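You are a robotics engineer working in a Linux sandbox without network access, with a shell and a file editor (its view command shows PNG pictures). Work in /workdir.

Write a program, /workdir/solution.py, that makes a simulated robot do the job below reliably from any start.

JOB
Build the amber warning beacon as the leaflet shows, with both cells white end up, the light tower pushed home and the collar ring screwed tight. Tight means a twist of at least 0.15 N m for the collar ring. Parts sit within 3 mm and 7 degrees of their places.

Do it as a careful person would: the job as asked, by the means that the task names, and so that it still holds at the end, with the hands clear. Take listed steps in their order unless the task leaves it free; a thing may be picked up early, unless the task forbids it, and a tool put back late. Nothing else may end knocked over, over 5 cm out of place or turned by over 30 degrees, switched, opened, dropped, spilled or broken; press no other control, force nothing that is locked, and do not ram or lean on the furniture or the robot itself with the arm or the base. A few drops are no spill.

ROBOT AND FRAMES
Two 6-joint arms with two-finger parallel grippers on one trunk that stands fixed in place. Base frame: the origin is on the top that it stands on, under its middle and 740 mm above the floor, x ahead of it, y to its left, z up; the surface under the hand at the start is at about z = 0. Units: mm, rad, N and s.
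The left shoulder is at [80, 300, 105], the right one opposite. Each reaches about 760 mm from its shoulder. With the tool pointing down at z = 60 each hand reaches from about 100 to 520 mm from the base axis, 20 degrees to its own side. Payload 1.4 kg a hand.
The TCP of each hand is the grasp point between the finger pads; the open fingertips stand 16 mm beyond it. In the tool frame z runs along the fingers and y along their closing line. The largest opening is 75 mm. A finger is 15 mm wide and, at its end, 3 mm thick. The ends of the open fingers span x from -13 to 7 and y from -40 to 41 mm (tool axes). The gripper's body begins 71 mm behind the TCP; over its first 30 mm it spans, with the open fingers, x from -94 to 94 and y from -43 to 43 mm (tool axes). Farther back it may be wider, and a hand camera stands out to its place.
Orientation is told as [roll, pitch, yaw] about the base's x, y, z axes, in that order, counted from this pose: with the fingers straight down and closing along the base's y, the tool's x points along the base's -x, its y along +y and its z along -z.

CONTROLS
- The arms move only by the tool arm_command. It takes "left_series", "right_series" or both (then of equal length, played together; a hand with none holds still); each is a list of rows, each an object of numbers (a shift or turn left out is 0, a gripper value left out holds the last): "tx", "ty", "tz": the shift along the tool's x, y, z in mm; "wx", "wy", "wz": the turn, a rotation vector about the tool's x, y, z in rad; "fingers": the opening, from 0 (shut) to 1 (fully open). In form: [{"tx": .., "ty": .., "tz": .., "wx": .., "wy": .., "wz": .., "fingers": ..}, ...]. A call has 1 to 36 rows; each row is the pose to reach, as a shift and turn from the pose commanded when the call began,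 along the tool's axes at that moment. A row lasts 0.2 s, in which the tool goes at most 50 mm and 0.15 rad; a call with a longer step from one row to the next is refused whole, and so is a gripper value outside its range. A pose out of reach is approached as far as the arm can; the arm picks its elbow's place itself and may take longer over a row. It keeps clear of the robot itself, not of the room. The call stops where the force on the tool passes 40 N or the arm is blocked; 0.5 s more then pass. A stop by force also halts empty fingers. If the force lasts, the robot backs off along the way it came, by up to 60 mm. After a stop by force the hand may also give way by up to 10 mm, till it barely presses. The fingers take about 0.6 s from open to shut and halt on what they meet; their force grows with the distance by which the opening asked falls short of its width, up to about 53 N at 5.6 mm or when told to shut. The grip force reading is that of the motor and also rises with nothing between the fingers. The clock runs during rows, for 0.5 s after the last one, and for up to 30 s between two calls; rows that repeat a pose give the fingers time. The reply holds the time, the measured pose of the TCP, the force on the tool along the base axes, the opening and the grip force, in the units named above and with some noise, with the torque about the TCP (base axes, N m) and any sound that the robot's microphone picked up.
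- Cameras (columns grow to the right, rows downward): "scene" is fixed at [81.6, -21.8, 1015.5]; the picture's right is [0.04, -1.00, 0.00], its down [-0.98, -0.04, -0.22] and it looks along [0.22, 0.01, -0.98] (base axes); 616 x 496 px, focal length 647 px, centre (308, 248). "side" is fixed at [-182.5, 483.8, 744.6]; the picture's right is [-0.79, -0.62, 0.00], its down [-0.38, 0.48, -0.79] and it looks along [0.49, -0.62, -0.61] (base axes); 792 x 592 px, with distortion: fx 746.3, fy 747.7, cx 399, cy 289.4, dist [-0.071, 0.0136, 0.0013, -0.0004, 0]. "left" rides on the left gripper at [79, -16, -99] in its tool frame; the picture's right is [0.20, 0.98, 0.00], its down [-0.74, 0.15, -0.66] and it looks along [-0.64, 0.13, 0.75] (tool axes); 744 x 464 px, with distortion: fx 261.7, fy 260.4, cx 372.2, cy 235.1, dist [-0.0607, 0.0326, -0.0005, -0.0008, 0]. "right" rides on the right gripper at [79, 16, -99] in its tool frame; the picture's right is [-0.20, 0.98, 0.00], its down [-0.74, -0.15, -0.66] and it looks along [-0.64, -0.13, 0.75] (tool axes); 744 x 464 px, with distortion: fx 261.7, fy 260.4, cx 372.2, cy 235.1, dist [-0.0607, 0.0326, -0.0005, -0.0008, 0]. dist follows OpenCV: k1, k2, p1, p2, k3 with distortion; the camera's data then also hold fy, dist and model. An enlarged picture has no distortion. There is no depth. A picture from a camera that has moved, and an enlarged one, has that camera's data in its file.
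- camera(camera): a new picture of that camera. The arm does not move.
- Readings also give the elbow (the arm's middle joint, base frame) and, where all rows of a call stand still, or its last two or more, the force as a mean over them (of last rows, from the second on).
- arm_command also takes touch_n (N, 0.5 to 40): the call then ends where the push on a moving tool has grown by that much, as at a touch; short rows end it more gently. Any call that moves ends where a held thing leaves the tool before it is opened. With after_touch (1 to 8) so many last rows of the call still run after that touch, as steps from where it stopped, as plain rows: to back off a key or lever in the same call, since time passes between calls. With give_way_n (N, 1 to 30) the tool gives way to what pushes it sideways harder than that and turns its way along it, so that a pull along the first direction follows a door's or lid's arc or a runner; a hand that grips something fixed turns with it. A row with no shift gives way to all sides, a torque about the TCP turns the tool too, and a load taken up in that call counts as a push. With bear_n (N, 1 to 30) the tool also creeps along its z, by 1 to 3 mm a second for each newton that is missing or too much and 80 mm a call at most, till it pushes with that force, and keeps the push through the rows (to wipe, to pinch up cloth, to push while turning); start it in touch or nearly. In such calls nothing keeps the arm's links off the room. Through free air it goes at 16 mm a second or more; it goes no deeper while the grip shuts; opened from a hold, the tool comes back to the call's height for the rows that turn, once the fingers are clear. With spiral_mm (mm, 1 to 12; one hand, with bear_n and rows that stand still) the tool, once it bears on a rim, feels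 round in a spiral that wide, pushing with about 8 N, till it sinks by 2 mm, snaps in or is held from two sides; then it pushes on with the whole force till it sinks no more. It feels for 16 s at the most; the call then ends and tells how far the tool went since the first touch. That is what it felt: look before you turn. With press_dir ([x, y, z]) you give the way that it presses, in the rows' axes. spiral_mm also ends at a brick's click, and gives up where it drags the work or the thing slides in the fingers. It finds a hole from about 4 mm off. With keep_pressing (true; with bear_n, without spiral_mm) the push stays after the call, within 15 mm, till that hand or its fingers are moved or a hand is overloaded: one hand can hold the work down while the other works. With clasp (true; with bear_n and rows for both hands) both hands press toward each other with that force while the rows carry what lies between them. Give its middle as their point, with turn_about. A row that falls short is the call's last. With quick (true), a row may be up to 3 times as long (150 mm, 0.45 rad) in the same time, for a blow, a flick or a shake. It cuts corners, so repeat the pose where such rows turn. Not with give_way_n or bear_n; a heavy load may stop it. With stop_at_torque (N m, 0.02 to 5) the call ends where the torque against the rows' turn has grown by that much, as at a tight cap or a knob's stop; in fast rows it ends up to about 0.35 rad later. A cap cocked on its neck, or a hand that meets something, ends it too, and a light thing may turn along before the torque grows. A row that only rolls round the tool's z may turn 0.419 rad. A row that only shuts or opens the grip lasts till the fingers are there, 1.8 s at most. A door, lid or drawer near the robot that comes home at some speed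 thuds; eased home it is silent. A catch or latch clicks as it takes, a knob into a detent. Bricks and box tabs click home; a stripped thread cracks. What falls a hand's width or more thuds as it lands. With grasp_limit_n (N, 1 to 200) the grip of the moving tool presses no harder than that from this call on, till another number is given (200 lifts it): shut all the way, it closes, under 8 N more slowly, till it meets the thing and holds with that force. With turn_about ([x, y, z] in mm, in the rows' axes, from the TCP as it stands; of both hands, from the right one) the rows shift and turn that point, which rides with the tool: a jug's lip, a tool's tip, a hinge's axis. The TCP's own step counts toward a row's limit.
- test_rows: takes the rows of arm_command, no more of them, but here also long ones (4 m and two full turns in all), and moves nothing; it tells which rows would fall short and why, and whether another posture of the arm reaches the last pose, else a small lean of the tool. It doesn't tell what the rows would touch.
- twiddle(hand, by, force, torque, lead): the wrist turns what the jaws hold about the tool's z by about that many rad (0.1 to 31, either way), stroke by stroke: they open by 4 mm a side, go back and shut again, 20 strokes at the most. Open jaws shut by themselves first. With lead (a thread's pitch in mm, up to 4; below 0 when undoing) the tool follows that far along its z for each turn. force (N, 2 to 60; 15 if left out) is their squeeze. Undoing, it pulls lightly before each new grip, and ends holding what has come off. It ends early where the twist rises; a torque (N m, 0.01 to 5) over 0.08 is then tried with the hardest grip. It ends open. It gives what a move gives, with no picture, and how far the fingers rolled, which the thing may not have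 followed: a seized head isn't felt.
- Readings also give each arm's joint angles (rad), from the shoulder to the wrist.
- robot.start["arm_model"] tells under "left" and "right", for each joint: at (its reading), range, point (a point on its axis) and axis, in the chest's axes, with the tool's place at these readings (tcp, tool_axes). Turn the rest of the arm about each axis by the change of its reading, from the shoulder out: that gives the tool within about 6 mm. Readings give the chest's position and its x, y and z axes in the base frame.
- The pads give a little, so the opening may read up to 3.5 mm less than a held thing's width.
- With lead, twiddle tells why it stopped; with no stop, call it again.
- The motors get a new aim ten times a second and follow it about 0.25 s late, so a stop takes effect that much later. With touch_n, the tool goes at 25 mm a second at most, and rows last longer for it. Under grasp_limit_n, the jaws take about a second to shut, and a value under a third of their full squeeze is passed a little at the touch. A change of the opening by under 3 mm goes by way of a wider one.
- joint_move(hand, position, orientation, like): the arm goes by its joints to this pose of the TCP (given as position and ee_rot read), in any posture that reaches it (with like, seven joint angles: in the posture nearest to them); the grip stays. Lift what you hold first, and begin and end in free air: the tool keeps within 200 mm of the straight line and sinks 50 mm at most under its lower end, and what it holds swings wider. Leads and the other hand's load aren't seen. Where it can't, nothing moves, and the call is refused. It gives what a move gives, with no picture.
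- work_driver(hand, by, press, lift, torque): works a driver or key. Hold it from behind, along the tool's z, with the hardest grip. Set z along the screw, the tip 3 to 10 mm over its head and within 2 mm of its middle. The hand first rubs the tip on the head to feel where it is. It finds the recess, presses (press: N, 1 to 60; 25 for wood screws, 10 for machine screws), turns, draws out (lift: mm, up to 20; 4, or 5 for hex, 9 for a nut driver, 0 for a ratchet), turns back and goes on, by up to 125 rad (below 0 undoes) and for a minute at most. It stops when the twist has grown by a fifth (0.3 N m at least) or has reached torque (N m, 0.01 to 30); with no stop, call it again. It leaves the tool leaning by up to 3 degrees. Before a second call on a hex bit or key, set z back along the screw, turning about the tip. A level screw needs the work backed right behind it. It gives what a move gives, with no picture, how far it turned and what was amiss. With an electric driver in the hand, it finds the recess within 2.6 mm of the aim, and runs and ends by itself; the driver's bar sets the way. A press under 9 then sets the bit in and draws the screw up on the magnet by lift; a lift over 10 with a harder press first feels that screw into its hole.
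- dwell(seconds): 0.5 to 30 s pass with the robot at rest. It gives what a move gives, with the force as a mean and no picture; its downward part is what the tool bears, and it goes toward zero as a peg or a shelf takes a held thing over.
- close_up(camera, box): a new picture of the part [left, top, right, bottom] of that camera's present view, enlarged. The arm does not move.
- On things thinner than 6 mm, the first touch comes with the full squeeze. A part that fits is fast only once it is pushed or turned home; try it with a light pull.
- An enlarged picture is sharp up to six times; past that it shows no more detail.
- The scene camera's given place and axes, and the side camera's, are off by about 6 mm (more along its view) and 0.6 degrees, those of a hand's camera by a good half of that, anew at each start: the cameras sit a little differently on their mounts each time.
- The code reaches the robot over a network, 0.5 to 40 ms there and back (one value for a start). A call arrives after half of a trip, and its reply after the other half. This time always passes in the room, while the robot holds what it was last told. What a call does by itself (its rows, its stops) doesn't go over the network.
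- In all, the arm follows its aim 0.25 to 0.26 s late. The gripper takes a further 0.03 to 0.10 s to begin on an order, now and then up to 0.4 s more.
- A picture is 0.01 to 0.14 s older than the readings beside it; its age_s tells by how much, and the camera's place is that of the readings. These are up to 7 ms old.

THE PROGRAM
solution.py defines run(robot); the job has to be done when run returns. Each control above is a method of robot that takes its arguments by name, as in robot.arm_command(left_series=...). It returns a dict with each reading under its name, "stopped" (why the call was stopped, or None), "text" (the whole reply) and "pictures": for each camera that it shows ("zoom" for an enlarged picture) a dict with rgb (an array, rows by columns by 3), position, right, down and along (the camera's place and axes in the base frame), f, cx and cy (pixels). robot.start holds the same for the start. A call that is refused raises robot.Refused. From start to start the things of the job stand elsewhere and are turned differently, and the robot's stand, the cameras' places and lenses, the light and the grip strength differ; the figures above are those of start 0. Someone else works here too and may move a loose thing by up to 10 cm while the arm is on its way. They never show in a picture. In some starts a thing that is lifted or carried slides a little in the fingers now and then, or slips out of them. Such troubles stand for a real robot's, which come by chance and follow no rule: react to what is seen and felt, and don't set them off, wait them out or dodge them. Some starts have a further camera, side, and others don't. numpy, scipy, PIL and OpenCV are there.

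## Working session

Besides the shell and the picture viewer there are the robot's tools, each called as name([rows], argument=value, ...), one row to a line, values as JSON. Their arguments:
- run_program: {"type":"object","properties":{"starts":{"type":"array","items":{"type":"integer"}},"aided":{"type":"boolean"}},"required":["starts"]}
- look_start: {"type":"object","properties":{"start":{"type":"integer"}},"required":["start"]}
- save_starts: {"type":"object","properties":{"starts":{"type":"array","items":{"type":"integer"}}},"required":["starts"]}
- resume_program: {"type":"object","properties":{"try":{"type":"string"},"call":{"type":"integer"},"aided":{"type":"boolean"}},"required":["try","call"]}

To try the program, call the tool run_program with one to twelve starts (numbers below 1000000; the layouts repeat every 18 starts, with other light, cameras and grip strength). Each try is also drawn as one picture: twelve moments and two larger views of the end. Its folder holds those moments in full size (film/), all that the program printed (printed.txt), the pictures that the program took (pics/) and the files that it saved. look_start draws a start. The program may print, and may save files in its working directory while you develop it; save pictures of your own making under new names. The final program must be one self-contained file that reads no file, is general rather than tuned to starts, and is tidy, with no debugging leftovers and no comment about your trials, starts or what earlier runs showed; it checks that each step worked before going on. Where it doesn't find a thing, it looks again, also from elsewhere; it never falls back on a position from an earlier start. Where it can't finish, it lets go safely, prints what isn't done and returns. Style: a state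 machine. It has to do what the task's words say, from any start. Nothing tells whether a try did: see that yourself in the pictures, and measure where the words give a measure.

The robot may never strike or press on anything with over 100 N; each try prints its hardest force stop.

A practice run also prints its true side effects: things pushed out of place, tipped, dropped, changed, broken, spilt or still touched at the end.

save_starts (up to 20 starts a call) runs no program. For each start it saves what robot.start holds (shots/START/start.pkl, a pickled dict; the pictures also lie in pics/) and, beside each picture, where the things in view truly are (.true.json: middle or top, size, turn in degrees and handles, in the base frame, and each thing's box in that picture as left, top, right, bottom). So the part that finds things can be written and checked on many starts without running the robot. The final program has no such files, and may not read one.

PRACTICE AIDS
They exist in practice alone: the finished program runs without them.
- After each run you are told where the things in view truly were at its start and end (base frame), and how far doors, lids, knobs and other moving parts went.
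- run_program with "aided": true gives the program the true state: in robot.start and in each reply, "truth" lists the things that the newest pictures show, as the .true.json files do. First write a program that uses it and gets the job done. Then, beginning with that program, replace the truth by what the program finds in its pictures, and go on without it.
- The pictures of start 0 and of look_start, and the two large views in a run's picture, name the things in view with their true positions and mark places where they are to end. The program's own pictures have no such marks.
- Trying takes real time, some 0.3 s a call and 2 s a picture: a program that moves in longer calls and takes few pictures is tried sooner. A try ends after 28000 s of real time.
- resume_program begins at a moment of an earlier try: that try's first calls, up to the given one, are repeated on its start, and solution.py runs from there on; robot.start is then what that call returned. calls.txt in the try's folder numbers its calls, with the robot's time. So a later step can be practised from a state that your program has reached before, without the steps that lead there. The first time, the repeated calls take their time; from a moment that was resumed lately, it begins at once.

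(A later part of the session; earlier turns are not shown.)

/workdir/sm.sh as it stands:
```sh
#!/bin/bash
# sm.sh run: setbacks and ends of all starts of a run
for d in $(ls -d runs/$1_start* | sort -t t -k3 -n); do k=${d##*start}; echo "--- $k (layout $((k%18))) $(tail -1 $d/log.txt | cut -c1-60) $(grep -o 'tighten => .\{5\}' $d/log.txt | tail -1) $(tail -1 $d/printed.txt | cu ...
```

run_program(starts=[154,156,157,159,161,162,164,165,166,167,168,169])

```text
start 154: the program ran to its end; ended at 802 s after 586 calls; force stops 0; side effects: none; picture: runs/043_start154/film.png
truly, at the start (base frame, mm): beacon base middle [203.0, -420.0, 37.0], turned 20.0 degrees; blue cell middle [363.0, -70.0, 14.0], turned -124.0 degrees; blue cell middle [228.0, -169.0, 14.0], turned -173.0 degrees; round flasher board middle [380.0, -324.0, 6.0], turned 123.0 degrees; seal ring middle [304.0, -168.0, 27.0], turned 61.0 degrees; amber lens middle [302.0, -306.0, 31.0], turned 14.0 degrees; light tower middle [339.0, -447.0, 7.0], turned -161.0 degrees; collar ring middle [410.0, -428.0, 10.0], turned -65.0 degrees; red lens middle [388.0, 260.0, 22.0], turned -94.0 degrees; light bar base middle [273.0, 305.0, 16.0], turned -90.0 degrees; flasher board middle [416.0, 164.0, 21.0], turned -90.0 degrees; flasher board middle [372.0, 164.0, 21.0], turned -90.0 degrees; parts holder middle [338.0, -187.0, 15.0], turned -119.0 degrees; parts holder middle [393.0, 140.0, 10.0], turned -90.0 degrees; flasher board middle [416.0, 116.0, 21.0], turned -90.0 degrees; flasher board middle [372.0, 116.0, 21.0], turned -90.0 degrees
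truly, at the end (base frame, mm): beacon base middle [301.0, -389.0, 37.0], turned -72.0 degrees; blue cell middle [303.0, -398.0, 52.0], turned 158.0 degrees; blue cell middle [297.0, -380.0, 52.0], turned 144.0 degrees; round flasher board middle [300.0, -390.0, 72.0], turned 109.0 degrees; seal ring middle [301.0, -390.0, 48.0], turned 34.0 degrees; amber lens middle [301.0, -390.0, 81.0], turned -41.0 degrees; light tower middle [300.0, -390.0, 86.0], turned 109.0 degrees; collar ring middle [301.0, -389.0, 46.0], turned -72.0 degrees; light bar base middle [273.0, 305.0, 16.0], turned -90.0 degrees; parts holder middle [338.0, -187.0, 15.0], turned -119.0 degrees; red lens middle [388.0, 260.0, 22.0], turned -94.0 degrees; speaker middle [273.0, 140.0, 9.0], turned 90.0 degrees; flasher board middle [372.0, 116.0, 21.0], turned -90.0 degrees; flasher board middle [372.0, 164.0, 21.0], turned -90.0 degrees; flasher board middle [416.0, 116.0, 21.0], turned -90.0 degrees; parts holder middle [393.0, 140.0, 10.0], turned -90.0 degrees
unseat: the seal has not come off its boss
The beacon is built.

start 156: the program ran to its end; ended at 846 s after 628 calls; force stops 0; side effects: none; picture: runs/043_start156/film.png
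truly, at the start (base frame, mm): beacon base middle [117.0, -79.0, 37.0], turned 169.0 degrees; blue cell middle [458.0, 19.0, 14.0], turned 76.0 degrees; blue cell middle [446.0, -56.0, 14.0], turned -100.0 degrees; round flasher board middle [414.0, -193.0, 6.0], turned -147.0 degrees; seal ring middle [301.0, -13.0, 27.0], turned 58.0 degrees; amber lens middle [339.0, -240.0, 31.0], turned 75.0 degrees; light tower middle [304.0, -339.0, 7.0], turned 45.0 degrees; collar ring middle [209.0, -226.0, 10.0], turned -74.0 degrees; red lens middle [388.0, 310.0, 22.0], turned -94.0 degrees; flasher board middle [416.0, 214.0, 21.0], turned -90.0 degrees; flasher board middle [372.0, 214.0, 21.0], turned -90.0 degrees; parts holder middle [393.0, 190.0, 10.0], turned -90.0 degrees; flasher board middle [416.0, 166.0, 21.0], turned -90.0 degrees; flasher board middle [372.0, 166.0, 21.0], turned -90.0 degrees; light bar base middle [273.0, 355.0, 16.0], turned -90.0 degrees; speaker middle [273.0, 190.0, 9.0], turned 90.0 degrees
truly, at the end (base frame, mm): beacon base middle [144.0, -122.0, 37.0], turned 75.0 degrees; blue cell middle [142.0, -131.0, 52.0], turned 102.0 degrees; blue cell middle [147.0, -113.0, 52.0], turned 49.0 degrees; seal ring middle [145.0, -121.0, 48.0], turned 78.0 degrees; amber lens middle [144.0, -121.0, 81.0], turned 102.0 degrees; light tower middle [144.0, -122.0, 86.0], turned 75.0 degrees; collar ring middle [144.0, -122.0, 46.0], turned -42.0 degrees; light bar base middle [273.0, 355.0, 16.0], turned -90.0 degrees; parts holder middle [333.0, -33.0, 15.0], turned -122.0 degrees; red lens middle [388.0, 310.0, 22.0], turned -94.0 degrees; speaker middle [273.0, 190.0, 9.0], turned 90.0 degrees; flasher board middle [372.0, 214.0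, 21.0], turned -90.0 degrees; flasher board middle [416.0, 214.0, 21.0], turned -90.0 degrees; flasher board middle [372.0, 166.0, 21.0], turned -90.0 degrees; parts holder middle [393.0, 190.0, 10.0], turned -90.0 degrees; flasher board middle [416.0, 166.0, 21.0], turned -90.0 degrees
fit: no clear way for the right arm
fit: no clear way for the right arm
fit: no clear way for the right arm
fit: no clear way for the right arm
check: no clear way for the right arm
unseat: the seal has not come off its boss
The beacon is built.

start 157: the program ran to its end; ended at 729 s after 534 calls; force stops 0; side effects: none; picture: runs/043_start157/film.png
truly, at the start (base frame, mm): beacon base middle [246.0, -72.0, 37.0], turned -15.0 degrees; blue cell middle [241.0, 163.0, 14.0], turned -128.0 degrees; blue cell middle [70.0, 50.0, 14.0], turned -46.0 degrees; round flasher board middle [349.0, -51.0, 6.0], turned -165.0 degrees; seal ring middle [219.0, 54.0, 27.0], turned 93.0 degrees; amber lens middle [94.0, -39.0, 31.0], turned 94.0 degrees; light tower middle [152.0, -189.0, 7.0], turned 21.0 degrees; collar ring middle [268.0, -207.0, 10.0], turned 127.0 degrees; flasher board middle [316.0, 314.0, 21.0], turned -90.0 degrees; flasher board middle [316.0, 266.0, 21.0], turned -90.0 degrees; parts holder middle [293.0, 290.0, 10.0], turned -90.0 degrees; flasher board middle [272.0, 314.0, 21.0], turned -90.0 degrees; flasher board middle [272.0, 266.0, 21.0], turned -90.0 degrees; red lens middle [288.0, 410.0, 22.0], turned -94.0 degrees; leaflet middle [517.0, 455.0, 133.0], turned -90.0 degrees; leaflet middle [517.0, -118.0, 133.0], turned -90.0 degrees
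truly, at the end (base frame, mm): beacon base middle [255.0, -95.0, 37.0], turned -136.0 degrees; blue cell middle [249.0, -101.0, 52.0], turned 172.0 degrees; blue cell middle [262.0, -89.0, 52.0], turned -76.0 degrees; round flasher board middle [255.0, -95.0, 72.0], turned 44.0 degrees; seal ring middle [256.0, -95.0, 48.0], turned -13.0 degrees; amber lens middle [256.0, -95.0, 81.0], turned 85.0 degrees; light tower middle [256.0, -95.0, 86.0], turned 44.0 degrees; collar ring middle [255.0, -95.0, 46.0], turned 101.0 degrees; red lens middle [288.0, 410.0, 22.0], turned -94.0 degrees; flasher board middle [272.0, 314.0, 21.0], turned -90.0 degrees; light bar base middle [173.0, 455.0, 16.0], turned -90.0 degrees; speaker middle [173.0, 290.0, 9.0], turned 90.0 degrees; flasher board middle [316.0, 314.0, 21.0], turned -90.0 degrees; flasher board middle [272.0, 266.0, 21.0], turned -90.0 degrees; parts holder middle [293.0, 290.0, 10.0], turned -90.0 degrees; flasher board middle [316.0, 266.0, 21.0], turned -90.0 degrees
fetch: the right arm did not get there: it fell short
fetch: the seal is not where it was expected
The beacon is built.

start 159: the program ran to its end; ended at 644 s after 453 calls; force stops 0; side effects: none; picture: runs/043_start159/film.png
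truly, at the start (base frame, mm): beacon base middle [379.0, -192.0, 37.0], turned -159.0 degrees; blue cell middle [216.0, -198.0, 14.0], turned 101.0 degrees; blue cell middle [406.0, -298.0, 14.0], turned 81.0 degrees; round flasher board middle [228.0, -321.0, 6.0], turned 79.0 degrees; seal ring middle [302.0, -61.0, 27.0], turned 89.0 degrees; amber lens middle [93.0, -119.0, 31.0], turned -28.0 degrees; light tower middle [237.0, -254.0, 7.0], turned -122.0 degrees; collar ring middle [332.0, -364.0, 10.0], turned -103.0 degrees; red lens middle [388.0, 310.0, 22.0], turned -94.0 degrees; flasher board middle [416.0, 214.0, 21.0], turned -90.0 degrees; flasher board middle [372.0, 214.0, 21.0], turned -90.0 degrees; parts holder middle [393.0, 190.0, 10.0], turned -90.0 degrees; flasher board middle [416.0, 166.0, 21.0], turned -90.0 degrees; flasher board middle [372.0, 166.0, 21.0], turned -90.0 degrees; light bar base middle [273.0, 355.0, 16.0], turned -90.0 degrees; speaker middle [273.0, 190.0, 9.0], turned 90.0 degrees
truly, at the end (base frame, mm): beacon base middle [277.0, -192.0, 37.0], turned 116.0 degrees; round flasher board middle [277.0, -192.0, 72.0], turned 115.0 degrees; seal ring middle [277.0, -192.0, 48.0], turned -57.0 degrees; amber lens middle [277.0, -192.0, 81.0], turned -112.0 degrees; light tower middle [277.0, -192.0, 86.0], turned 115.0 degrees; collar ring middle [277.0, -192.0, 46.0], turned -133.0 degrees; light bar base middle [273.0, 355.0, 16.0], turned -90.0 degrees; parts holder middle [340.0, -62.0, 15.0], turned -91.0 degrees; red lens middle [388.0, 310.0, 22.0], turned -94.0 degrees; speaker middle [273.0, 190.0, 9.0], turned 90.0 degrees; flasher board middle [372.0, 214.0, 21.0], turned -90.0 degrees; flasher board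 middle [416.0, 214.0, 21.0], turned -90.0 degrees; flasher board middle [372.0, 166.0, 21.0], turned -90.0 degrees; parts holder middle [393.0, 190.0, 10.0], turned -90.0 degrees; flasher board middle [416.0, 166.0, 21.0], turned -90.0 degrees; leaflet middle [553.0, -111.0, 133.0], turned -87.0 degrees
fetch: the tower is not where it was expected
measure: the tower is not where it was expected
The beacon is built.

start 161: the program ran to its end; ended at 651 s after 491 calls; force stops 0; side effects: none; picture: runs/043_start161/film.png
truly, at the start (base frame, mm): beacon base middle [159.0, -75.0, 37.0], turned 41.0 degrees; blue cell middle [337.0, 121.0, 14.0], turned -29.0 degrees; blue cell middle [302.0, -81.0, 14.0], turned 11.0 degrees; round flasher board middle [129.0, -171.0, 6.0], turned 140.0 degrees; seal ring middle [178.0, 57.0, 27.0], turned 102.0 degrees; amber lens middle [284.0, -286.0, 31.0], turned -70.0 degrees; light tower middle [378.0, -113.0, 7.0], turned 8.0 degrees; collar ring middle [303.0, -153.0, 10.0], turned 117.0 degrees; flasher board middle [366.0, 314.0, 21.0], turned -90.0 degrees; flasher board middle [366.0, 266.0, 21.0], turned -90.0 degrees; parts holder middle [343.0, 290.0, 10.0], turned -90.0 degrees; flasher board middle [322.0, 314.0, 21.0], turned -90.0 degrees; flasher board middle [322.0, 266.0, 21.0], turned -90.0 degrees; red lens middle [338.0, 410.0, 22.0], turned -94.0 degrees; leaflet middle [547.0, -203.0, 133.0], turned -89.0 degrees; speaker middle [223.0, 290.0, 9.0], turned 90.0 degrees
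truly, at the end (base frame, mm): beacon base middle [197.0, -43.0, 37.0], turned 12.0 degrees; blue cell middle [188.0, -45.0, 52.0], turned -49.0 degrees; round flasher board middle [196.0, -43.0, 72.0], turned 12.0 degrees; seal ring middle [198.0, -43.0, 48.0], turned 94.0 degrees; amber lens middle [197.0, -43.0, 81.0], turned -33.0 degrees; light tower middle [195.0, -44.0, 86.0], turned -168.0 degrees; collar ring middle [197.0, -43.0, 46.0], turned 104.0 degrees; light bar base middle [223.0, 455.0, 16.0], turned -90.0 degrees; speaker middle [223.0, 290.0, 9.0], turned 90.0 degrees; red lens middle [338.0, 410.0, 22.0], turned -94.0 degrees; flasher board middle [322.0, 314.0, 21.0], turned -90.0 degrees; flasher board middle [322.0, 266.0, 21.0], turned -90.0 degrees; flasher board middle [366.0, 314.0, 21.0], turned -90.0 degrees; parts holder middle [343.0, 290.0, 10.0], turned -90.0 degrees; flasher board middle [366.0, 266.0, 21.0], turned -90.0 degrees; leaflet middle [547.0, -203.0, 133.0], turned -89.0 degrees
fit: the right arm did not get there: stopped in row 13 (right hand): the held thing left the tool; the commanded pose is now the measured one
check: the seal is not where it was expected
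The beacon is built.

start 162: the program ran to its end; ended at 741 s after 519 calls; force stops 0; side effects: none; picture: runs/043_start162/film.png
truly, at the start (base frame, mm): beacon base middle [424.0, -110.0, 37.0], turned 5.0 degrees; blue cell middle [445.0, -30.0, 14.0], turned -137.0 degrees; blue cell middle [162.0, -1.0, 14.0], turned 59.0 degrees; round flasher board middle [424.0, 112.0, 6.0], turned -21.0 degrees; seal ring middle [268.0, 46.0, 27.0], turned 92.0 degrees; amber lens middle [313.0, -100.0, 31.0], turned 10.0 degrees; light tower middle [394.0, -206.0, 7.0], turned 144.0 degrees; collar ring middle [260.0, -204.0, 10.0], turned -178.0 degrees; flasher board middle [416.0, 314.0, 21.0], turned -90.0 degrees; flasher board middle [372.0, 314.0, 21.0], turned -90.0 degrees; flasher board middle [416.0, 266.0, 21.0], turned -90.0 degrees; flasher board middle [372.0, 266.0, 21.0], turned -90.0 degrees; parts holder middle [393.0, 290.0, 10.0], turned -90.0 degrees; red lens middle [388.0, 410.0, 22.0], turned -94.0 degrees; speaker middle [273.0, 290.0, 9.0], turned 90.0 degrees; light bar base middle [273.0, 455.0, 16.0], turned -90.0 degrees
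truly, at the end (base frame, mm): beacon base middle [344.0, -179.0, 37.0], turned 20.0 degrees; blue cell middle [352.0, -176.0, 52.0], turned -74.0 degrees; blue cell middle [335.0, -182.0, 52.0], turned -20.0 degrees; round flasher board middle [344.0, -178.0, 72.0], turned -160.0 degrees; seal ring middle [344.0, -178.0, 48.0], turned 65.0 degrees; amber lens middle [344.0, -179.0, 81.0], turned -65.0 degrees; light tower middle [344.0, -178.0, 86.0], turned 20.0 degrees; collar ring middle [344.0, -179.0, 46.0], turned 30.0 degrees; light bar base middle [273.0, 455.0, 16.0], turned -90.0 degrees; speaker middle [273.0, 290.0, 9.0], turned 90.0 degrees; flasher board middle [372.0, 314.0, 21.0], turned -90.0 degrees; red lens middle [388.0, 410.0, 22.0], turned -94.0 degrees; parts holder middle [306.0, 47.0, 15.0], turned -88.0 degrees; flasher board middle [372.0, 266.0, 21.0], turned -90.0 degrees; parts holder middle [393.0, 290.0, 10.0], turned -90.0 degrees; flasher board middle [416.0, 314.0, 21.0], turned -90.0 degrees
The beacon is built.

start 164: the program ran to its end; ended at 501 s after 310 calls; force stops 0; side effects: none; picture: runs/043_start164/film.png
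truly, at the start (base frame, mm): beacon base middle [307.0, -328.0, 37.0], turned -73.0 degrees; blue cell middle [472.0, -148.0, 14.0], turned 168.0 degrees; blue cell middle [145.0, -485.0, 14.0], turned -76.0 degrees; round flasher board middle [353.0, -83.0, 6.0], turned -21.0 degrees; seal ring middle [296.0, -224.0, 27.0], turned 85.0 degrees; amber lens middle [265.0, -416.0, 31.0], turned 176.0 degrees; light tower middle [384.0, -449.0, 7.0], turned 46.0 degrees; collar ring middle [192.0, -312.0, 10.0], turned -55.0 degrees; parts holder middle [334.0, -228.0, 15.0], turned -95.0 degrees; red lens middle [388.0, 160.0, 22.0], turned -94.0 degrees; light bar base middle [273.0, 205.0, 16.0], turned -90.0 degrees; leaflet middle [539.0, -443.0, 133.0], turned -94.0 degrees; leaflet middle [617.0, 205.0, 133.0], turned -90.0 degrees; flasher board middle [416.0, 64.0, 21.0], turned -90.0 degrees; flasher board middle [372.0, 64.0, 21.0], turned -90.0 degrees; parts holder middle [393.0, 40.0, 10.0], turned -90.0 degrees
truly, at the end (base frame, mm): beacon base middle [307.0, -330.0, 37.0], turned -157.0 degrees; blue cell middle [299.0, -334.0, 52.0], turned -4.0 degrees; blue cell middle [316.0, -327.0, 52.0], turned -21.0 degrees; round flasher board middle [307.0, -330.0, 72.0], turned -157.0 degrees; seal ring middle [296.0, -224.0, 27.0], turned 85.0 degrees; amber lens middle [265.0, -416.0, 31.0], turned 176.0 degrees; light tower middle [432.0, -289.0, 7.0], turned -174.0 degrees; collar ring middle [192.0, -312.0, 10.0], turned -55.0 degrees; speaker middle [273.0, 40.0, 9.0], turned 90.0 degrees; parts holder middle [334.0, -228.0, 15.0], turned -95.0 degrees; flasher board middle [372.0, 16.0, 21.0], turned -90.0 degrees; light bar base middle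 [273.0, 205.0, 16.0], turned -90.0 degrees; flasher board middle [372.0, 64.0, 21.0], turned -90.0 degrees; flasher board middle [416.0, 16.0, 21.0], turned -90.0 degrees; parts holder middle [393.0, 40.0, 10.0], turned -90.0 degrees; flasher board middle [416.0, 64.0, 21.0], turned -90.0 degrees
check: the tower is not where it was expected
fetch: the tower is not where it was expected
fetch: no way to take the tower to its place
fetch: no way to take the tower to its place
fetch: no way to take the tower to its place
fetch: no way to take the tower to its place
fetch: no way to take the tower to its place
Not done: fitting the tower, fitting the seal, fitting the lens, fitting the collar, tightening the collar

start 165: the program ran to its end; ended at 616 s after 536 calls; force stops 0; side effects: none; picture: runs/043_start165/film.png
truly, at the start (base frame, mm): beacon base middle [328.0, -146.0, 37.0], turned 92.0 degrees; blue cell middle [370.0, 102.0, 14.0], turned -176.0 degrees; blue cell middle [244.0, -148.0, 14.0], turned 56.0 degrees; round flasher board middle [199.0, -70.0, 6.0], turned -158.0 degrees; seal ring middle [159.0, 39.0, 27.0], turned 87.0 degrees; amber lens middle [269.0, -263.0, 31.0], turned -176.0 degrees; light tower middle [283.0, -77.0, 7.0], turned 19.0 degrees; collar ring middle [380.0, -62.0, 10.0], turned -4.0 degrees; flasher board middle [416.0, 314.0, 21.0], turned -90.0 degrees; flasher board middle [372.0, 314.0, 21.0], turned -90.0 degrees; flasher board middle [416.0, 266.0, 21.0], turned -90.0 degrees; flasher board middle [372.0, 266.0, 21.0], turned -90.0 degrees; parts holder middle [393.0, 290.0, 10.0], turned -90.0 degrees; red lens middle [388.0, 410.0, 22.0], turned -94.0 degrees; speaker middle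 [273.0, 290.0, 9.0], turned 90.0 degrees; light bar base middle [273.0, 455.0, 16.0], turned -90.0 degrees
truly, at the end (base frame, mm): beacon base middle [296.0, -185.0, 37.0], turned 177.0 degrees; blue cell middle [305.0, -186.0, 52.0], turned 166.0 degrees; blue cell middle [287.0, -184.0, 52.0], turned 87.0 degrees; round flasher board middle [296.0, -185.0, 72.0], turned 177.0 degrees; seal ring middle [396.0, -47.0, 20.0], turned 137.0 degrees; amber lens middle [269.0, -263.0, 31.0], turned -176.0 degrees; light tower middle [296.0, -185.0, 86.0], turned 177.0 degrees; collar ring middle [381.0, -62.0, 10.0], turned -5.0 degrees; light bar base middle [273.0, 455.0, 16.0], turned -90.0 degrees; speaker middle [273.0, 290.0, 9.0], turned 90.0 degrees; parts holder middle [197.0, 37.0, 15.0], turned -93.0 degrees; flasher board middle [372.0, 314.0, 21.0], turned -90.0 degrees; red lens middle [388.0, 410.0, 22.0], turned -94.0 degrees; flasher board middle [372.0, 266.0, 21.0], turned -90.0 degrees; parts holder middle [393.0, 290.0, 10.0], turned -90.0 degrees; flasher board middle [416.0, 314.0, 21.0], turned -90.0 degrees
fit: the right arm did not get there: stopped in row 13 (right hand): the held thing left the tool; the commanded pose is now the measured one
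measure: the seal is not where it was expected
search: the seal is nowhere to be seen
search: the seal is nowhere to be seen
search: the seal is nowhere to be seen
search: the seal is nowhere to be seen
search: the seal is nowhere to be seen
search: the seal is nowhere to be seen
Not done: fitting the seal, fitting the lens, fitting the collar, tightening the collar

start 166: the program ran to its end; ended at 687 s after 487 calls; force stops 0; side effects: none; picture: runs/043_start166/film.png
truly, at the start (base frame, mm): beacon base middle [288.0, -390.0, 37.0], turned 137.0 degrees; blue cell middle [388.0, -288.0, 14.0], turned -95.0 degrees; blue cell middle [441.0, -200.0, 14.0], turned -22.0 degrees; round flasher board middle [126.0, -475.0, 6.0], turned -49.0 degrees; seal ring middle [176.0, -189.0, 27.0], turned 79.0 degrees; amber lens middle [438.0, -446.0, 31.0], turned -165.0 degrees; light tower middle [205.0, -394.0, 7.0], turned -16.0 degrees; collar ring middle [382.0, -347.0, 10.0], turned 13.0 degrees; red lens middle [388.0, 160.0, 22.0], turned -94.0 degrees; light bar base middle [273.0, 205.0, 16.0], turned -90.0 degrees; leaflet middle [627.0, -333.0, 133.0], turned -87.0 degrees; leaflet middle [617.0, 205.0, 133.0], turned -90.0 degrees; parts holder middle [213.0, -196.0, 15.0], turned -101.0 degrees; flasher board middle [416.0, 64.0, 21.0], turned -90.0 degrees; flasher board middle [372.0, 64.0, 21.0], turned -90.0 degrees; parts holder middle [393.0, 40.0, 10.0], turned -90.0 degrees
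truly, at the end (base frame, mm): beacon base middle [281.0, -390.0, 37.0], turned 44.0 degrees; blue cell middle [288.0, -383.0, 52.0], turned -156.0 degrees; blue cell middle [275.0, -396.0, 52.0], turned -144.0 degrees; round flasher board middle [281.0, -390.0, 72.0], turned 44.0 degrees; amber lens middle [281.0, -389.0, 81.0], turned 97.0 degrees; light tower middle [281.0, -390.0, 86.0], turned 44.0 degrees; collar ring middle [281.0, -390.0, 46.0], turned -92.0 degrees; parts holder middle [213.0, -196.0, 15.0], turned -101.0 degrees; speaker middle [273.0, 40.0, 9.0], turned 90.0 degrees; flasher board middle [372.0, 16.0, 21.0], turned -90.0 degrees; light bar base middle [273.0, 205.0, 16.0], turned -90.0 degrees; flasher board middle [372.0, 64.0, 21.0], turned -90.0 degrees; flasher board middle [416.0, 16.0, 21.0], turned -90.0 degrees; parts holder middle [393.0, 40.0, 10.0], turned -90.0 degrees; flasher board middle [416.0, 64.0, 21.0], turned -90.0 degrees; red lens middle [388.0, 160.0, 22.0], turned -94.0 degrees
The beacon is built.

start 167: the program ran to its end; ended at 672 s after 477 calls; force stops 0; side effects: none; picture: runs/043_start167/film.png
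truly, at the start (base frame, mm): beacon base middle [360.0, -301.0, 37.0], turned -58.0 degrees; blue cell middle [356.0, 126.0, 14.0], turned -164.0 degrees; blue cell middle [248.0, -204.0, 14.0], turned -22.0 degrees; round flasher board middle [191.0, -325.0, 6.0], turned 57.0 degrees; seal ring middle [272.0, -75.0, 27.0], turned 74.0 degrees; amber lens middle [259.0, 49.0, 31.0], turned 130.0 degrees; light tower middle [302.0, -203.0, 7.0], turned -177.0 degrees; collar ring middle [167.0, -23.0, 10.0], turned -59.0 degrees; flasher board middle [416.0, 264.0, 21.0], turned -90.0 degrees; flasher board middle [372.0, 264.0, 21.0], turned -90.0 degrees; red lens middle [388.0, 360.0, 22.0], turned -94.0 degrees; parts holder middle [393.0, 240.0, 10.0], turned -90.0 degrees; flasher board middle [416.0, 216.0, 21.0], turned -90.0 degrees; flasher board middle [372.0, 216.0, 21.0], turned -90.0 degrees; speaker middle [273.0, 240.0, 9.0], turned 90.0 degrees; light bar base middle [273.0, 405.0, 16.0], turned -90.0 degrees
truly, at the end (base frame, mm): beacon base middle [327.0, -278.0, 37.0], turned -172.0 degrees; blue cell middle [318.0, -280.0, 52.0], turned 116.0 degrees; round flasher board middle [328.0, -278.0, 72.0], turned 8.0 degrees; seal ring middle [327.0, -278.0, 48.0], turned -3.0 degrees; amber lens middle [327.0, -278.0, 81.0], turned 39.0 degrees; light tower middle [329.0, -278.0, 86.0], turned 8.0 degrees; collar ring middle [327.0, -278.0, 46.0], turned -173.0 degrees; light bar base middle [273.0, 405.0, 16.0], turned -90.0 degrees; parts holder middle [308.0, -86.0, 15.0], turned -106.0 degrees; speaker middle [273.0, 240.0, 9.0], turned 90.0 degrees; red lens middle [388.0, 360.0, 22.0], turned -94.0 degrees; flasher board middle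 [372.0, 264.0, 21.0], turned -90.0 degrees; flasher board middle [372.0, 216.0, 21.0], turned -90.0 degrees; flasher board middle [416.0, 264.0, 21.0], turned -90.0 degrees; parts holder middle [393.0, 240.0, 10.0], turned -90.0 degrees; flasher board middle [416.0, 216.0, 21.0], turned -90.0 degrees
The beacon is built.

start 168: the program ran to its end; ended at 657 s after 470 calls; force stops 0; side effects: none; picture: runs/043_start168/film.png
truly, at the start (base frame, mm): beacon base middle [459.0, -239.0, 37.0], turned 70.0 degrees; blue cell middle [398.0, -25.0, 14.0], turned -90.0 degrees; blue cell middle [162.0, -396.0, 14.0], turned 36.0 degrees; round flasher board middle [353.0, -192.0, 6.0], turned -152.0 degrees; seal ring middle [198.0, -135.0, 27.0], turned 57.0 degrees; amber lens middle [466.0, -353.0, 31.0], turned -1.0 degrees; light tower middle [361.0, -98.0, 7.0], turned 37.0 degrees; collar ring middle [266.0, -402.0, 10.0], turned -126.0 degrees; red lens middle [388.0, 260.0, 22.0], turned -94.0 degrees; light bar base middle [273.0, 305.0, 16.0], turned -90.0 degrees; flasher board middle [416.0, 164.0, 21.0], turned -90.0 degrees; flasher board middle [372.0, 164.0, 21.0], turned -90.0 degrees; parts holder middle [393.0, 140.0, 10.0], turned -90.0 degrees; flasher board middle [416.0, 116.0, 21.0], turned -90.0 degrees; flasher board middle [372.0, 116.0, 21.0], turned -90.0 degrees; leaflet middle [617.0, 305.0, 133.0], turned -90.0 degrees
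truly, at the end (base frame, mm): beacon base middle [319.0, -268.0, 37.0], turned 16.0 degrees; blue cell middle [310.0, -270.0, 52.0], turned -50.0 degrees; blue cell middle [327.0, -265.0, 52.0], turned 106.0 degrees; round flasher board middle [318.0, -268.0, 72.0], turned -164.0 degrees; seal ring middle [319.0, -268.0, 48.0], turned 28.0 degrees; amber lens middle [318.0, -267.0, 81.0], turned -13.0 degrees; light tower middle [318.0, -268.0, 86.0], turned 16.0 degrees; collar ring middle [319.0, -268.0, 46.0], turned -122.0 degrees; parts holder middle [230.0, -156.0, 15.0], turned -123.0 degrees; light bar base middle [273.0, 305.0, 16.0], turned -90.0 degrees; red lens middle [388.0, 260.0, 22.0], turned -94.0 degrees; speaker middle [273.0, 140.0, 9.0], turned 90.0 degrees; flasher board middle [372.0, 116.0, 21.0], turned -90.0 degrees; flasher board middle [372.0, 164.0, 21.0], turned -90.0 degrees; flasher board middle [416.0, 116.0, 21.0], turned -90.0 degrees; parts holder middle [393.0, 140.0, 10.0], turned -90.0 degrees
The beacon is built.

start 169: the program ran to its end; ended at 731 s after 657 calls; force stops 0; side effects: none; picture: runs/043_start169/film.png
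truly, at the start (base frame, mm): beacon base middle [420.0, -118.0, 37.0], turned -35.0 degrees; blue cell middle [96.0, 18.0, 14.0], turned -34.0 degrees; blue cell middle [225.0, -133.0, 14.0], turned 63.0 degrees; round flasher board middle [321.0, -121.0, 6.0], turned -158.0 degrees; seal ring middle [170.0, -31.0, 27.0], turned 101.0 degrees; amber lens middle [203.0, -269.0, 31.0], turned -96.0 degrees; light tower middle [269.0, -338.0, 7.0], turned -91.0 degrees; collar ring middle [291.0, -274.0, 10.0], turned -41.0 degrees; flasher board middle [416.0, 264.0, 21.0], turned -90.0 degrees; flasher board middle [372.0, 264.0, 21.0], turned -90.0 degrees; red lens middle [388.0, 360.0, 22.0], turned -94.0 degrees; parts holder middle [393.0, 240.0, 10.0], turned -90.0 degrees; flasher board middle [416.0, 216.0, 21.0], turned -90.0 degrees; flasher board middle [372.0, 216.0, 21.0], turned -90.0 degrees; speaker middle [273.0, 240.0, 9.0], turned 90.0 degrees; light bar base middle [273.0, 405.0, 16.0], turned -90.0 degrees
truly, at the end (base frame, mm): beacon base middle [249.0, -189.0, 37.0], turned -120.0 degrees; blue cell middle [254.0, -181.0, 52.0], turned -17.0 degrees; blue cell middle [245.0, -196.0, 52.0], turned 8.0 degrees; round flasher board middle [250.0, -189.0, 72.0], turned 60.0 degrees; seal ring middle [249.0, -186.0, 62.0], turned 106.0 degrees; amber lens middle [203.0, -269.0, 31.0], turned -96.0 degrees; light tower middle [250.0, -189.0, 86.0], turned 60.0 degrees; collar ring middle [291.0, -274.0, 10.0], turned -41.0 degrees; light bar base middle [273.0, 405.0, 16.0], turned -90.0 degrees; parts holder middle [208.0, -24.0, 15.0], turned -79.0 degrees; speaker middle [273.0, 240.0, 9.0], turned 90.0 degrees; red lens middle [388.0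, 360.0, 22.0], turned -94.0 degrees; flasher board middle [372.0, 264.0, 21.0], turned -90.0 degrees; flasher board middle [372.0, 216.0, 21.0], turned -90.0 degrees; flasher board middle [416.0, 264.0, 21.0], turned -90.0 degrees; parts holder middle [393.0, 240.0, 10.0], turned -90.0 degrees
unseat: the seal has not come off its boss
fit: the right hand did not get there: stopped in row 5 (right hand): the held thing left the tool; the commanded pose is now the measured one
check: the seal is not where it was expected
search: the seal is nowhere to be seen
search: the seal is nowhere to be seen
search: the seal is nowhere to be seen
search: the seal is nowhere to be seen
search: the seal is nowhere to be seen
search: the seal is nowhere to be seen
Not done: fitting the seal, fitting the lens, fitting the collar, tightening the collar
```

```bash
cd /workdir && ./sm.sh 043 170 5; awk -F'[][ ]' '$2>=150' runs/043_start164/log.txt | grep -v 'STATE\|ALIGN' | awk '/FIT tower/{f=1} f' | cut -c1-190 | head -120
```

```text
--- 154 (layout 10) [586 802s] END cpu 368 tighten => 0.386 The beacon is built.
[304 448s]  unseat the seal has not come off its boss | unseat:1890 < unseat:2266
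--- 156 (layout 12) [628 846s] END cpu 265 tighten => 0.355 The beacon is built.
[213 318s]  fit no clear way for the right arm | route:1112 < travel:1122 < insert:1969
[214 325s]  fit no clear way for the right arm | route:1112 < travel:1122 < insert:1969
[239 360s]  fit no clear way for the right arm | route:1112 < travel:1122 < insert:1969
[240 368s]  fit no clear way for the right arm | route:1112 < travel:1122 < insert:1969
[324 470s]  check no clear way for the right arm | route:1112 < travel:1122 < visit:1815 < inspect:1825
--- 157 (layout 13) [534 729s] END cpu 258 tighten => 0.368 The beacon is built.
[228 333s]  fetch the right arm did not get there: it fell short | sweep:777 < travel:1124 < surround:1850 < pick:1866
[301 420s]  fetch the seal is not where it was expected | pick:1870 < carry_out:2291 < fetch:2280
--- 159 (layout 15) [453 644s] END cpu 225 tighten => 0.405 The beacon is built.
[162 241s]  fetch the tower is not where it was expected | must_see:1812 < surround:1852 < pick:1866
[168 261s]  measure the tower is not where it was expected | inspect:1834 < measure:2243
--- 161 (layout 17) [491 651s] END cpu 181 tighten => 0.365 The beacon is built.
[229 312s]  fit the right arm did not get there: stopped in row 13 (right hand): the held thing left the tool; the commanded pose is now the measured one | sweep:777 < tr
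[237 323s]  check the seal is not where it was expected | inspect:1834 < check:2332
--- 162 (layout 0) [519 741s] END cpu 263 tighten => 0.371 The beacon is built.
--- 164 (layout 2) [310 501s] END cpu 406  Not done: fitting the tower, fitting the seal, fitting the lens, fitti
[285 427s]  check the tower is not where it was expected | inspect:1834 < check:2332
[306 462s]  fetch the tower is not where it was expected | pick:1870 < carry_out:2291 < fetch:2280
[309 468s]  fetch no way to take the tower to its place | fetch:2279
[309 468s]  fetch no way to take the tower to its place | fetch:2279
[309 468s]  fetch no way to take the tower to its place | fetch:2279
--- 165 (layout 3) [536 616s] END cpu 325  Not done: fitting the seal, fitting the lens, fitting the collar, tigh
[242 348s]  fit the right arm did not get there: stopped in row 13 (right hand): the held thing left the tool; the commanded pose is now the measured one | sweep:777 < tr
[250 360s]  measure the seal is not where it was expected | inspect:1834 < measure:2243
[296 389s]  search the seal is nowhere to be seen | search:2234
[344 430s]  search the seal is nowhere to be seen | search:2234
[392 476s]  search the seal is nowhere to be seen | search:2234
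--- 166 (layout 4) [487 687s] END cpu 227 tighten => 0.427 The beacon is built.
--- 167 (layout 5) [477 672s] END cpu 196 tighten => 0.369 The beacon is built.
--- 168 (layout 6) [470 657s] END cpu 246 tighten => 0.390 The beacon is built.
--- 169 (layout 7) [657 731s] END cpu 461  Not done: fitting the seal, fitting the lens, fitting the collar, tigh
[237 349s]  unseat the seal has not come off its boss | unseat:1890 < unseat:2266
[322 432s]  fit the right hand did not get there: stopped in row 5 (right hand): the held thing left the tool; the commanded pose is now the measured one | glide:807 < in
[331 446s]  check the seal is not where it was expected | inspect:1834 < check:2332
[385 483s]  search the seal is nowhere to be seen | search:2234
[440 530s]  search the seal is nowhere to be seen | search:2234
[188 299s] == FIT tower
[188 299s] INSERT right tower 3
[189 306s]    arm r 30  F [1.2, -1.1, 0.9] T [-0.01, 0.02, 0.05] w 12.2 30.1  
[190 306s] look base q 0.82 n 40 moved [-1.2   1.38  0.8 ] [-0.3  0.5 -0.2] sd [2.4 2.5 1.9] -> [ 309.3 -328.4    0.8] yaw 23.3 tilt 0.6
[190 306s] look board q 0.97 n 37 moved [ 0.62 -0.6   0.05] [0.3 0.2 0.2] sd [1. 1. 2.] -> [ 310.5 -328.7   66.9] yaw 23.5 tilt 0.7
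[190 306s] look tower q 0.76 n 38 moved [ 0.34 -1.16 -1.12] [1.4 1.6 0.2] sd [1.1 2.3 2.5] -> [ 311.4 -329.9  101.3] yaw 23.3 tilt 2.2
[190 306s]   off tower away 1.15 side -0.02 h 24.30 [ 0.7 -0.6 -0.5]
[191 308s]    arm r 1  F [1.3, 0.8, 0.5] T [-0.01, 0.0, 0.0] w 12.2 29.8  
[192 308s] look base q 0.86 n 37 moved [-0.39  0.21  0.84] [-0.2  0.3 -0.1] sd [1.7 1.6 1.7] -> [ 310.  -329.5    0.9] yaw 23.3 tilt 0.4
[192 308s] look board q 1.00 n 34 moved [0.07 0.56 0.32] [ 0.4 -0.1  0. ] sd [1. 1. 2.] -> [ 310.5 -328.7   67.2] yaw 23.4 tilt 0.4
[192 308s] look tower q 0.88 n 44 moved [ 0.43 -1.16 -2.25] [0.3 1.3 0.1] sd [1.1 2.3 2.5] -> [ 311.2 -329.7   99. ] yaw 23.4 tilt 1.4
[192 308s]   off tower away 0.11 side 0.14 h 22.35 [ 0.1 -0.3 -0. ]
[193 310s]    arm r 2  F [0.8, 0.1, 0.2] T [0.02, -0.01, -0.03] w 12.2 30.0  
[194 310s] look base q 0.84 n 41 moved [0.17 0.17 0.62] [-0.1  0.3 -0. ] sd [1.5 1.5 1.7] -> [ 310.6 -329.5    0.7] yaw 23.3 tilt 0.4
[194 310s] look board q 1.00 n 24 moved [-0.04  0.52  0.11] [-0.  -0.6 -0.3] sd [1. 1. 2.] -> [ 310.9 -328.9   66.8] yaw 23.0 tilt 0.2
[194 310s] look tower q 0.88 n 45 moved [ 0.27 -0.92 -2.18] [0.5 1.4 0.1] sd [1.1 2.3 2.5] -> [ 311.  -329.8   89.7] yaw 23.5 tilt 1.3
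[194 310s]   off tower away -0.12 side -0.26 h 13.44 [ 0.1 -0.3  0.4]
[195 313s]    arm r 6  F [0.2, -0.4, -0.3] T [0.01, -0.01, -0.02] w 12.2 30.3  
[195 313s] PLUG right tower
[195 313s] PRESS_HOME right 
[196 314s]    arm r 3  F [0.0, -0.2, 3.8] T [-0.03, -0.02, -0.01] w 12.2 30.1  
[197 315s]    arm r 3  F [0.2, -0.4, 6.8] T [-0.08, 0.03, -0.01] w 12.2 29.4  
[198 316s]    arm r 3  F [-0.7, 0.1, 9.0] T [-0.08, -0.01, -0.06] w 12.2 29.5  
[199 318s]    arm r 3  F [0.3, 0.5, 11.0] T [-0.11, 0.0, -0.01] w 12.2 29.5  
[200 319s]    arm r 3  F [0.5, -0.3, 12.6] T [-0.09, 0.01, -0.01] w 12.2 29.8  
[201 320s]    arm r 3  F [0.3, 1.0, 15.2] T [-0.11, 0.01, -0.01] w 12.2 30.0  
[202 321s]    arm r 3  F [-1.3, 0.4, 18.2] T [-0.24, -0.02, 0.0] w 12.2 29.7  
[203 322s]    arm r 3  F [1.0, 0.3, 21.5] T [-0.17, 0.0, -0.02] w 12.2 30.1  
[204 324s]    arm r 5  F [0.1, 0.5, -0.3] T [-0.06, 0.0, 0.02] w 12.2 29.8  
[204 324s] press_home => False cpu 0.1
[205 325s]    arm r 3  F [0.8, 1.4, 0.9] T [-0.02, -0.03, 0.01] w 12.2 30.0  
[205 325s] PRESS_HOME right 
[206 326s]    arm r 3  F [-0.7, 0.3, 3.5] T [0.01, 0.03, -0.03] w 12.2 30.0  
[207 327s]    arm r 3  F [-0.4, 0.5, 8.0] T [-0.08, 0.06, -0.01] w 12.2 30.0  
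[208 328s]    arm r 3  F [0.3, 0.4, 9.1] T [-0.08, 0.0, -0.04] w 12.2 29.3  
[209 329s]    arm r 3  F [0.4, -0.6, 10.0] T [-0.08, 0.0, 0.03] w 12.2 29.5  
[210 330s]    arm r 3  F [-0.1, 0.3, 13.6] T [-0.12, -0.03, -0.04] w 12.2 29.1  
[211 332s]    arm r 3  F [-0.3, -0.2, 16.0] T [-0.11, 0.04, -0.03] w 12.2 30.3  
[212 333s]    arm r 3  F [-0.3, -0.3, 18.1] T [-0.17, 0.01, -0.02] w 12.2 30.0  
[213 334s]    arm r 3  F [-0.7, -0.7, 21.8] T [-0.13, -0.02, -0.02] w 12.2 29.7  
[214 335s]    arm r 5  F [0.1, 0.9, -0.3] T [-0.01, 0.01, 0.02] w 12.2 29.5  
[214 335s] press_home => False cpu 0.1
[215 336s]    arm r 3  F [0.2, 0.7, 2.1] T [-0.08, 0.0, -0.02] w 12.2 30.0  
[215 336s] PRESS_HOME right 
[216 338s]    arm r 3  F [0.0, -0.1, 3.0] T [-0.03, 0.03, -0.04] w 12.2 30.1  
[217 339s]    arm r 3  F [0.0, 0.0, 7.0] T [-0.05, 0.03, 0.03] w 12.2 30.2  
[218 340s]    arm r 3  F [-0.4, 0.2, 9.0] T [-0.05, 0.04, 0.0] w 12.2 30.0  
[219 341s]    arm r 3  F [0.2, 0.0, 10.2] T [-0.07, 0.06, -0.02] w 12.2 28.7  
[220 342s]    arm r 3  F [0.0, -0.2, 13.9] T [-0.08, 0.0, -0.06] w 12.2 29.2  
[221 343s]    arm r 3  F [-0.8, 1.3, 15.8] T [-0.09, 0.03, -0.03] w 12.2 29.5  
[222 344s]    arm r 3  F [0.4, -0.6, 18.4] T [-0.14, 0.01, -0.02] w 12.2 30.0  
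[223 346s]    arm r 3  F [0.5, 0.8, 21.2] T [-0.17, 0.06, -0.04] w 12.2 30.4  
[224 347s]    arm r 5  F [0.2, -0.2, 0.6] T [-0.02, 0.05, 0.01] w 12.2 29.9  
[224 347s] press_home => False cpu 0.1
[225 348s]    arm r 3  F [-0.2, -0.9, 1.2] T [0.01, 0.0, 0.0] w 12.2 29.4  
[225 348s] PRESS_HOME right 
[226 349s]    arm r 3  F [-0.6, 0.0, 3.9] T [-0.02, 0.05, 0.0] w 12.2 29.5  
[227 351s]    arm r 3  F [0.2, 1.3, 7.0] T [-0.03, 0.01, -0.04] w 12.2 29.6  
[228 352s]    arm r 3  F [0.8, -0.4, 8.4] T [-0.08, 0.08, -0.01] w 12.2 30.2  
[229 353s]    arm r 3  F [0.1, 0.1, 10.6] T [-0.07, 0.02, -0.05] w 12.2 29.3  
[230 354s]    arm r 3  F [-0.1, 0.7, 13.2] T [-0.1, 0.01, -0.05] w 12.2 30.0  
[231 355s]    arm r 3  F [-0.3, -0.2, 15.3] T [-0.13, 0.01, -0.03] w 12.2 30.3  
[232 356s]    arm r 3  F [0.2, 1.6, 18.6] T [-0.1, 0.08, -0.06] w 12.2 29.5  
[233 357s]    arm r 3  F [0.7, 1.6, 21.5] T [-0.13, 0.05, -0.04] w 12.2 29.2  
[234 359s]    arm r 5  F [0.4, 0.1, 1.0] T [-0.02, 0.01, 0.05] w 12.2 30.4  
[234 359s] press_home => False cpu 0.1
[235 360s]    arm r 3  F [1.3, 0.4, 1.8] T [-0.07, -0.04, 0.02] w 12.2 30.0  
[235 360s] PRESS_HOME right 
[236 361s]    arm r 3  F [-0.1, 1.0, 2.8] T [-0.03, 0.01, 0.0] w 12.2 29.9  
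[237 362s]    arm r 3  F [0.5, 0.6, 6.0] T [-0.08, 0.01, -0.04] w 12.2 29.5  
[238 364s]    arm r 3  F [-0.1, 0.0, 8.6] T [-0.04, -0.01, -0.03] w 12.2 29.9  
[239 365s]    arm r 3  F [-0.2, 0.8, 10.9] T [-0.11, 0.01, -0.02] w 12.2 29.8  
[240 366s]    arm r 3  F [1.4, 0.1, 13.2] T [-0.08, 0.0, -0.02] w 12.2 29.6  
[241 367s]    arm r 3  F [-0.3, 0.2, 14.9] T [-0.12, 0.0, -0.04] w 12.2 29.7  
[242 368s]    arm r 3  F [-0.2, 1.2, 17.7] T [-0.16, -0.02, -0.03] w 12.2 30.0  
[243 369s]    arm r 3  F [-0.1, 0.2, 21.3] T [-0.16, -0.02, -0.04] w 12.2 29.8  
[244 371s]    arm r 5  F [-0.6, -0.1, 0.3] T [-0.01, -0.02, -0.01] w 12.2 29.8  
[244 371s] press_home => False cpu 0.1
[245 372s]    arm r 2  F [-0.4, -0.3, 0.0] T [0.05, -0.02, 0.01] w 17.3 0.0  
[246 372s]    arm r 1 {'grasp_limit_n': 200} F [0.2, -0.1, 0.5] T [0.01, 0.04, -0.01] w 17.3 0.1  
[247 374s]    arm r 7  F [0.3, -0.5, -0.4] T [-0.01, 0.01, 0.01] w 17.3 0.2  
[247 374s] == SETTLE tower
[247 374s] PRESS_ON right tower
[248 380s]    arm r 24  F [0.8, -1.0, 1.1] T [-0.02, 0.03, 0.02] w 2.5 0.0  
[249 380s] look base q 0.85 n 206 moved [ 0.33 -0.64  0.08] [ 0.1 -0.1 -0.9] sd [2.2 2.2 1.4] -> [ 310.8 -330.3    0.1] yaw 22.4 tilt 0.1
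[249 380s] look tower q 0.88 n 112 moved [ 0.86 -1.2   1.28] [-0.6  2.4  1.8] sd [1. 1. 2.] -> [ 311.5 -331.6   79. ] yaw 24.3 tilt 2.4
[250 383s]    arm r 4  F [0.4, 0.0, 1.9] T [-0.04, 0.03, -0.01] w 2.5 0.1  
[251 383s] look base q 0.82 n 201 moved [-0.08 -1.15 -0.02] [-0.   0.  -0.3] sd [1.6 1.6 1.4] -> [ 310.5 -331.2   -0. ] yaw 22.5 tilt 0.0
[251 383s] look tower q 0.83 n 105 moved [ 0.93 -1.29  1.  ] [-0.2  2.3  1.8] sd [1. 1. 2.] -> [ 311.5 -332.5   78.6] yaw 24.3 tilt 2.3
[252 385s]    arm r 3  F [0.2, -0.2, 6.5] T [0.03, -0.02, 0.01] w 2.5 0.1  
[252 385s] PRESS_HOME right 
[253 386s]    arm r 3  F [1.4, -0.8, 8.5] T [-0.03, 0.0, 0.01] w 2.5 0.3  
[254 387s]    arm r 3  F [1.6, -0.4, 11.5] T [0.0, -0.03, -0.02] w 2.5 0.7  
[255 388s]    arm r 3  F [1.0, -1.1, 12.5] T [0.03, 0.0, 0.01] w 2.5 0.5  
[256 390s]    arm r 3  F [1.0, -1.6, 17.1] T [0.01, 0.01, -0.03] w 2.5 0.5  
[257 391s]    arm r 3  F [0.5, -0.2, 17.3] T [0.0, 0.0, 0.01] w 2.5 0.1  
[258 392s]    arm r 3  F [1.2, 0.1, 19.0] T [0.01, 0.0, 0.02] w 2.5 1.1  
[259 393s]    arm r 3  F [0.5, -0.1, 21.4] T [0.0, 0.02, -0.01] w 2.5 0.5  
[260 394s]    arm r 3  F [0.8, -0.7, 23.4] T [0.01, 0.01, -0.02] w 2.5 0.7  
[261 395s]    arm r 3  F [0.4, -0.1, 2.9] T [0.01, -0.02, -0.01] w 2.2 0.0  
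[261 395s] press_home => False cpu 0.1
[262 396s]    arm r 1  F [-0.3, 0.4, 0.2] T [-0.01, -0.03, -0.01] w 2.2 0.0  
[262 396s] == CHECK tower
[262 396s] INSPECT base tower
[263 397s]    arm r 3  F [-1.0, -0.2, 0.0] T [-0.01, -0.05, 0.03] w 74.9 0.1  
[264 397s] look base q 0.80 n 192 moved [-0.97  0.29  0.25] [0.  0.1 0.3] sd [2.2 2.2 1.4] -> [ 309.6 -330.2    0.3] yaw 23.0 tilt 0.2
[264 397s] look tower q 0.94 n 131 moved [ 2.99 -1.27  1.3 ] [-1.8  4.9  1.6] sd [1. 1. 2.] -> [ 312.8 -331.5   79.2] yaw 24.6 tilt 5.3
[264 397s] == SETTLE tower
[264 397s] PRESS_ON right tower
[265 399s]    arm r 2  F [2.4, -0.2, 0.6] T [-0.05, 0.07, -0.06] w 3.2 0.1  
[266 399s] look base q 0.85 n 203 moved [ 0.76 -0.42  0.3 ] [ 0.1 -0.2 -0.4] sd [1.6 1.6 1.4] -> [ 310.9 -330.7    0.3] yaw 22.5 tilt 0.2
[266 399s] look tower q 0.85 n 105 moved [ 2.71 -1.16  1.18] [-1.7  5.1  2. ] sd [1. 1. 2.] -> [ 313.3 -332.    79.1] yaw 24.5 tilt 5.2
[267 402s]    arm r 3  F [1.4, -0.3, -0.8] T [-0.02, 0.02, 0.02] w 3.2 0.0  
[268 402s] look base q 0.84 n 203 moved [0.45 0.3  0.14] [ 0.  -0.1 -0. ] sd [1.5 1.5 1.4] -> [ 310.8 -330.2    0.2] yaw 22.7 tilt 0.1
[268 402s] look tower q 0.87 n 106 moved [ 2.71 -1.26  1.16] [-1.7  5.   1.9] sd [1. 1. 2.] -> [ 313.4 -331.5   78.9] yaw 24.6 tilt 5.2
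[269 404s]    arm r 3  F [1.5, -0.5, 5.1] T [0.01, -0.02, 0.02] w 3.6 1.1  
[269 404s] PRESS_HOME right 
[270 405s]    arm r 3  F [-0.1, 0.3, 6.1] T [0.02, -0.07, -0.04] w 3.6 0.2  
[271 406s]    arm r 3  F [0.7, 1.1, 6.4] T [-0.04, -0.03, 0.0] w 3.6 1.0  
[272 407s]    arm r 3  F [1.8, 0.3, 9.4] T [0.02, -0.01, 0.0] w 3.6 1.2  
```

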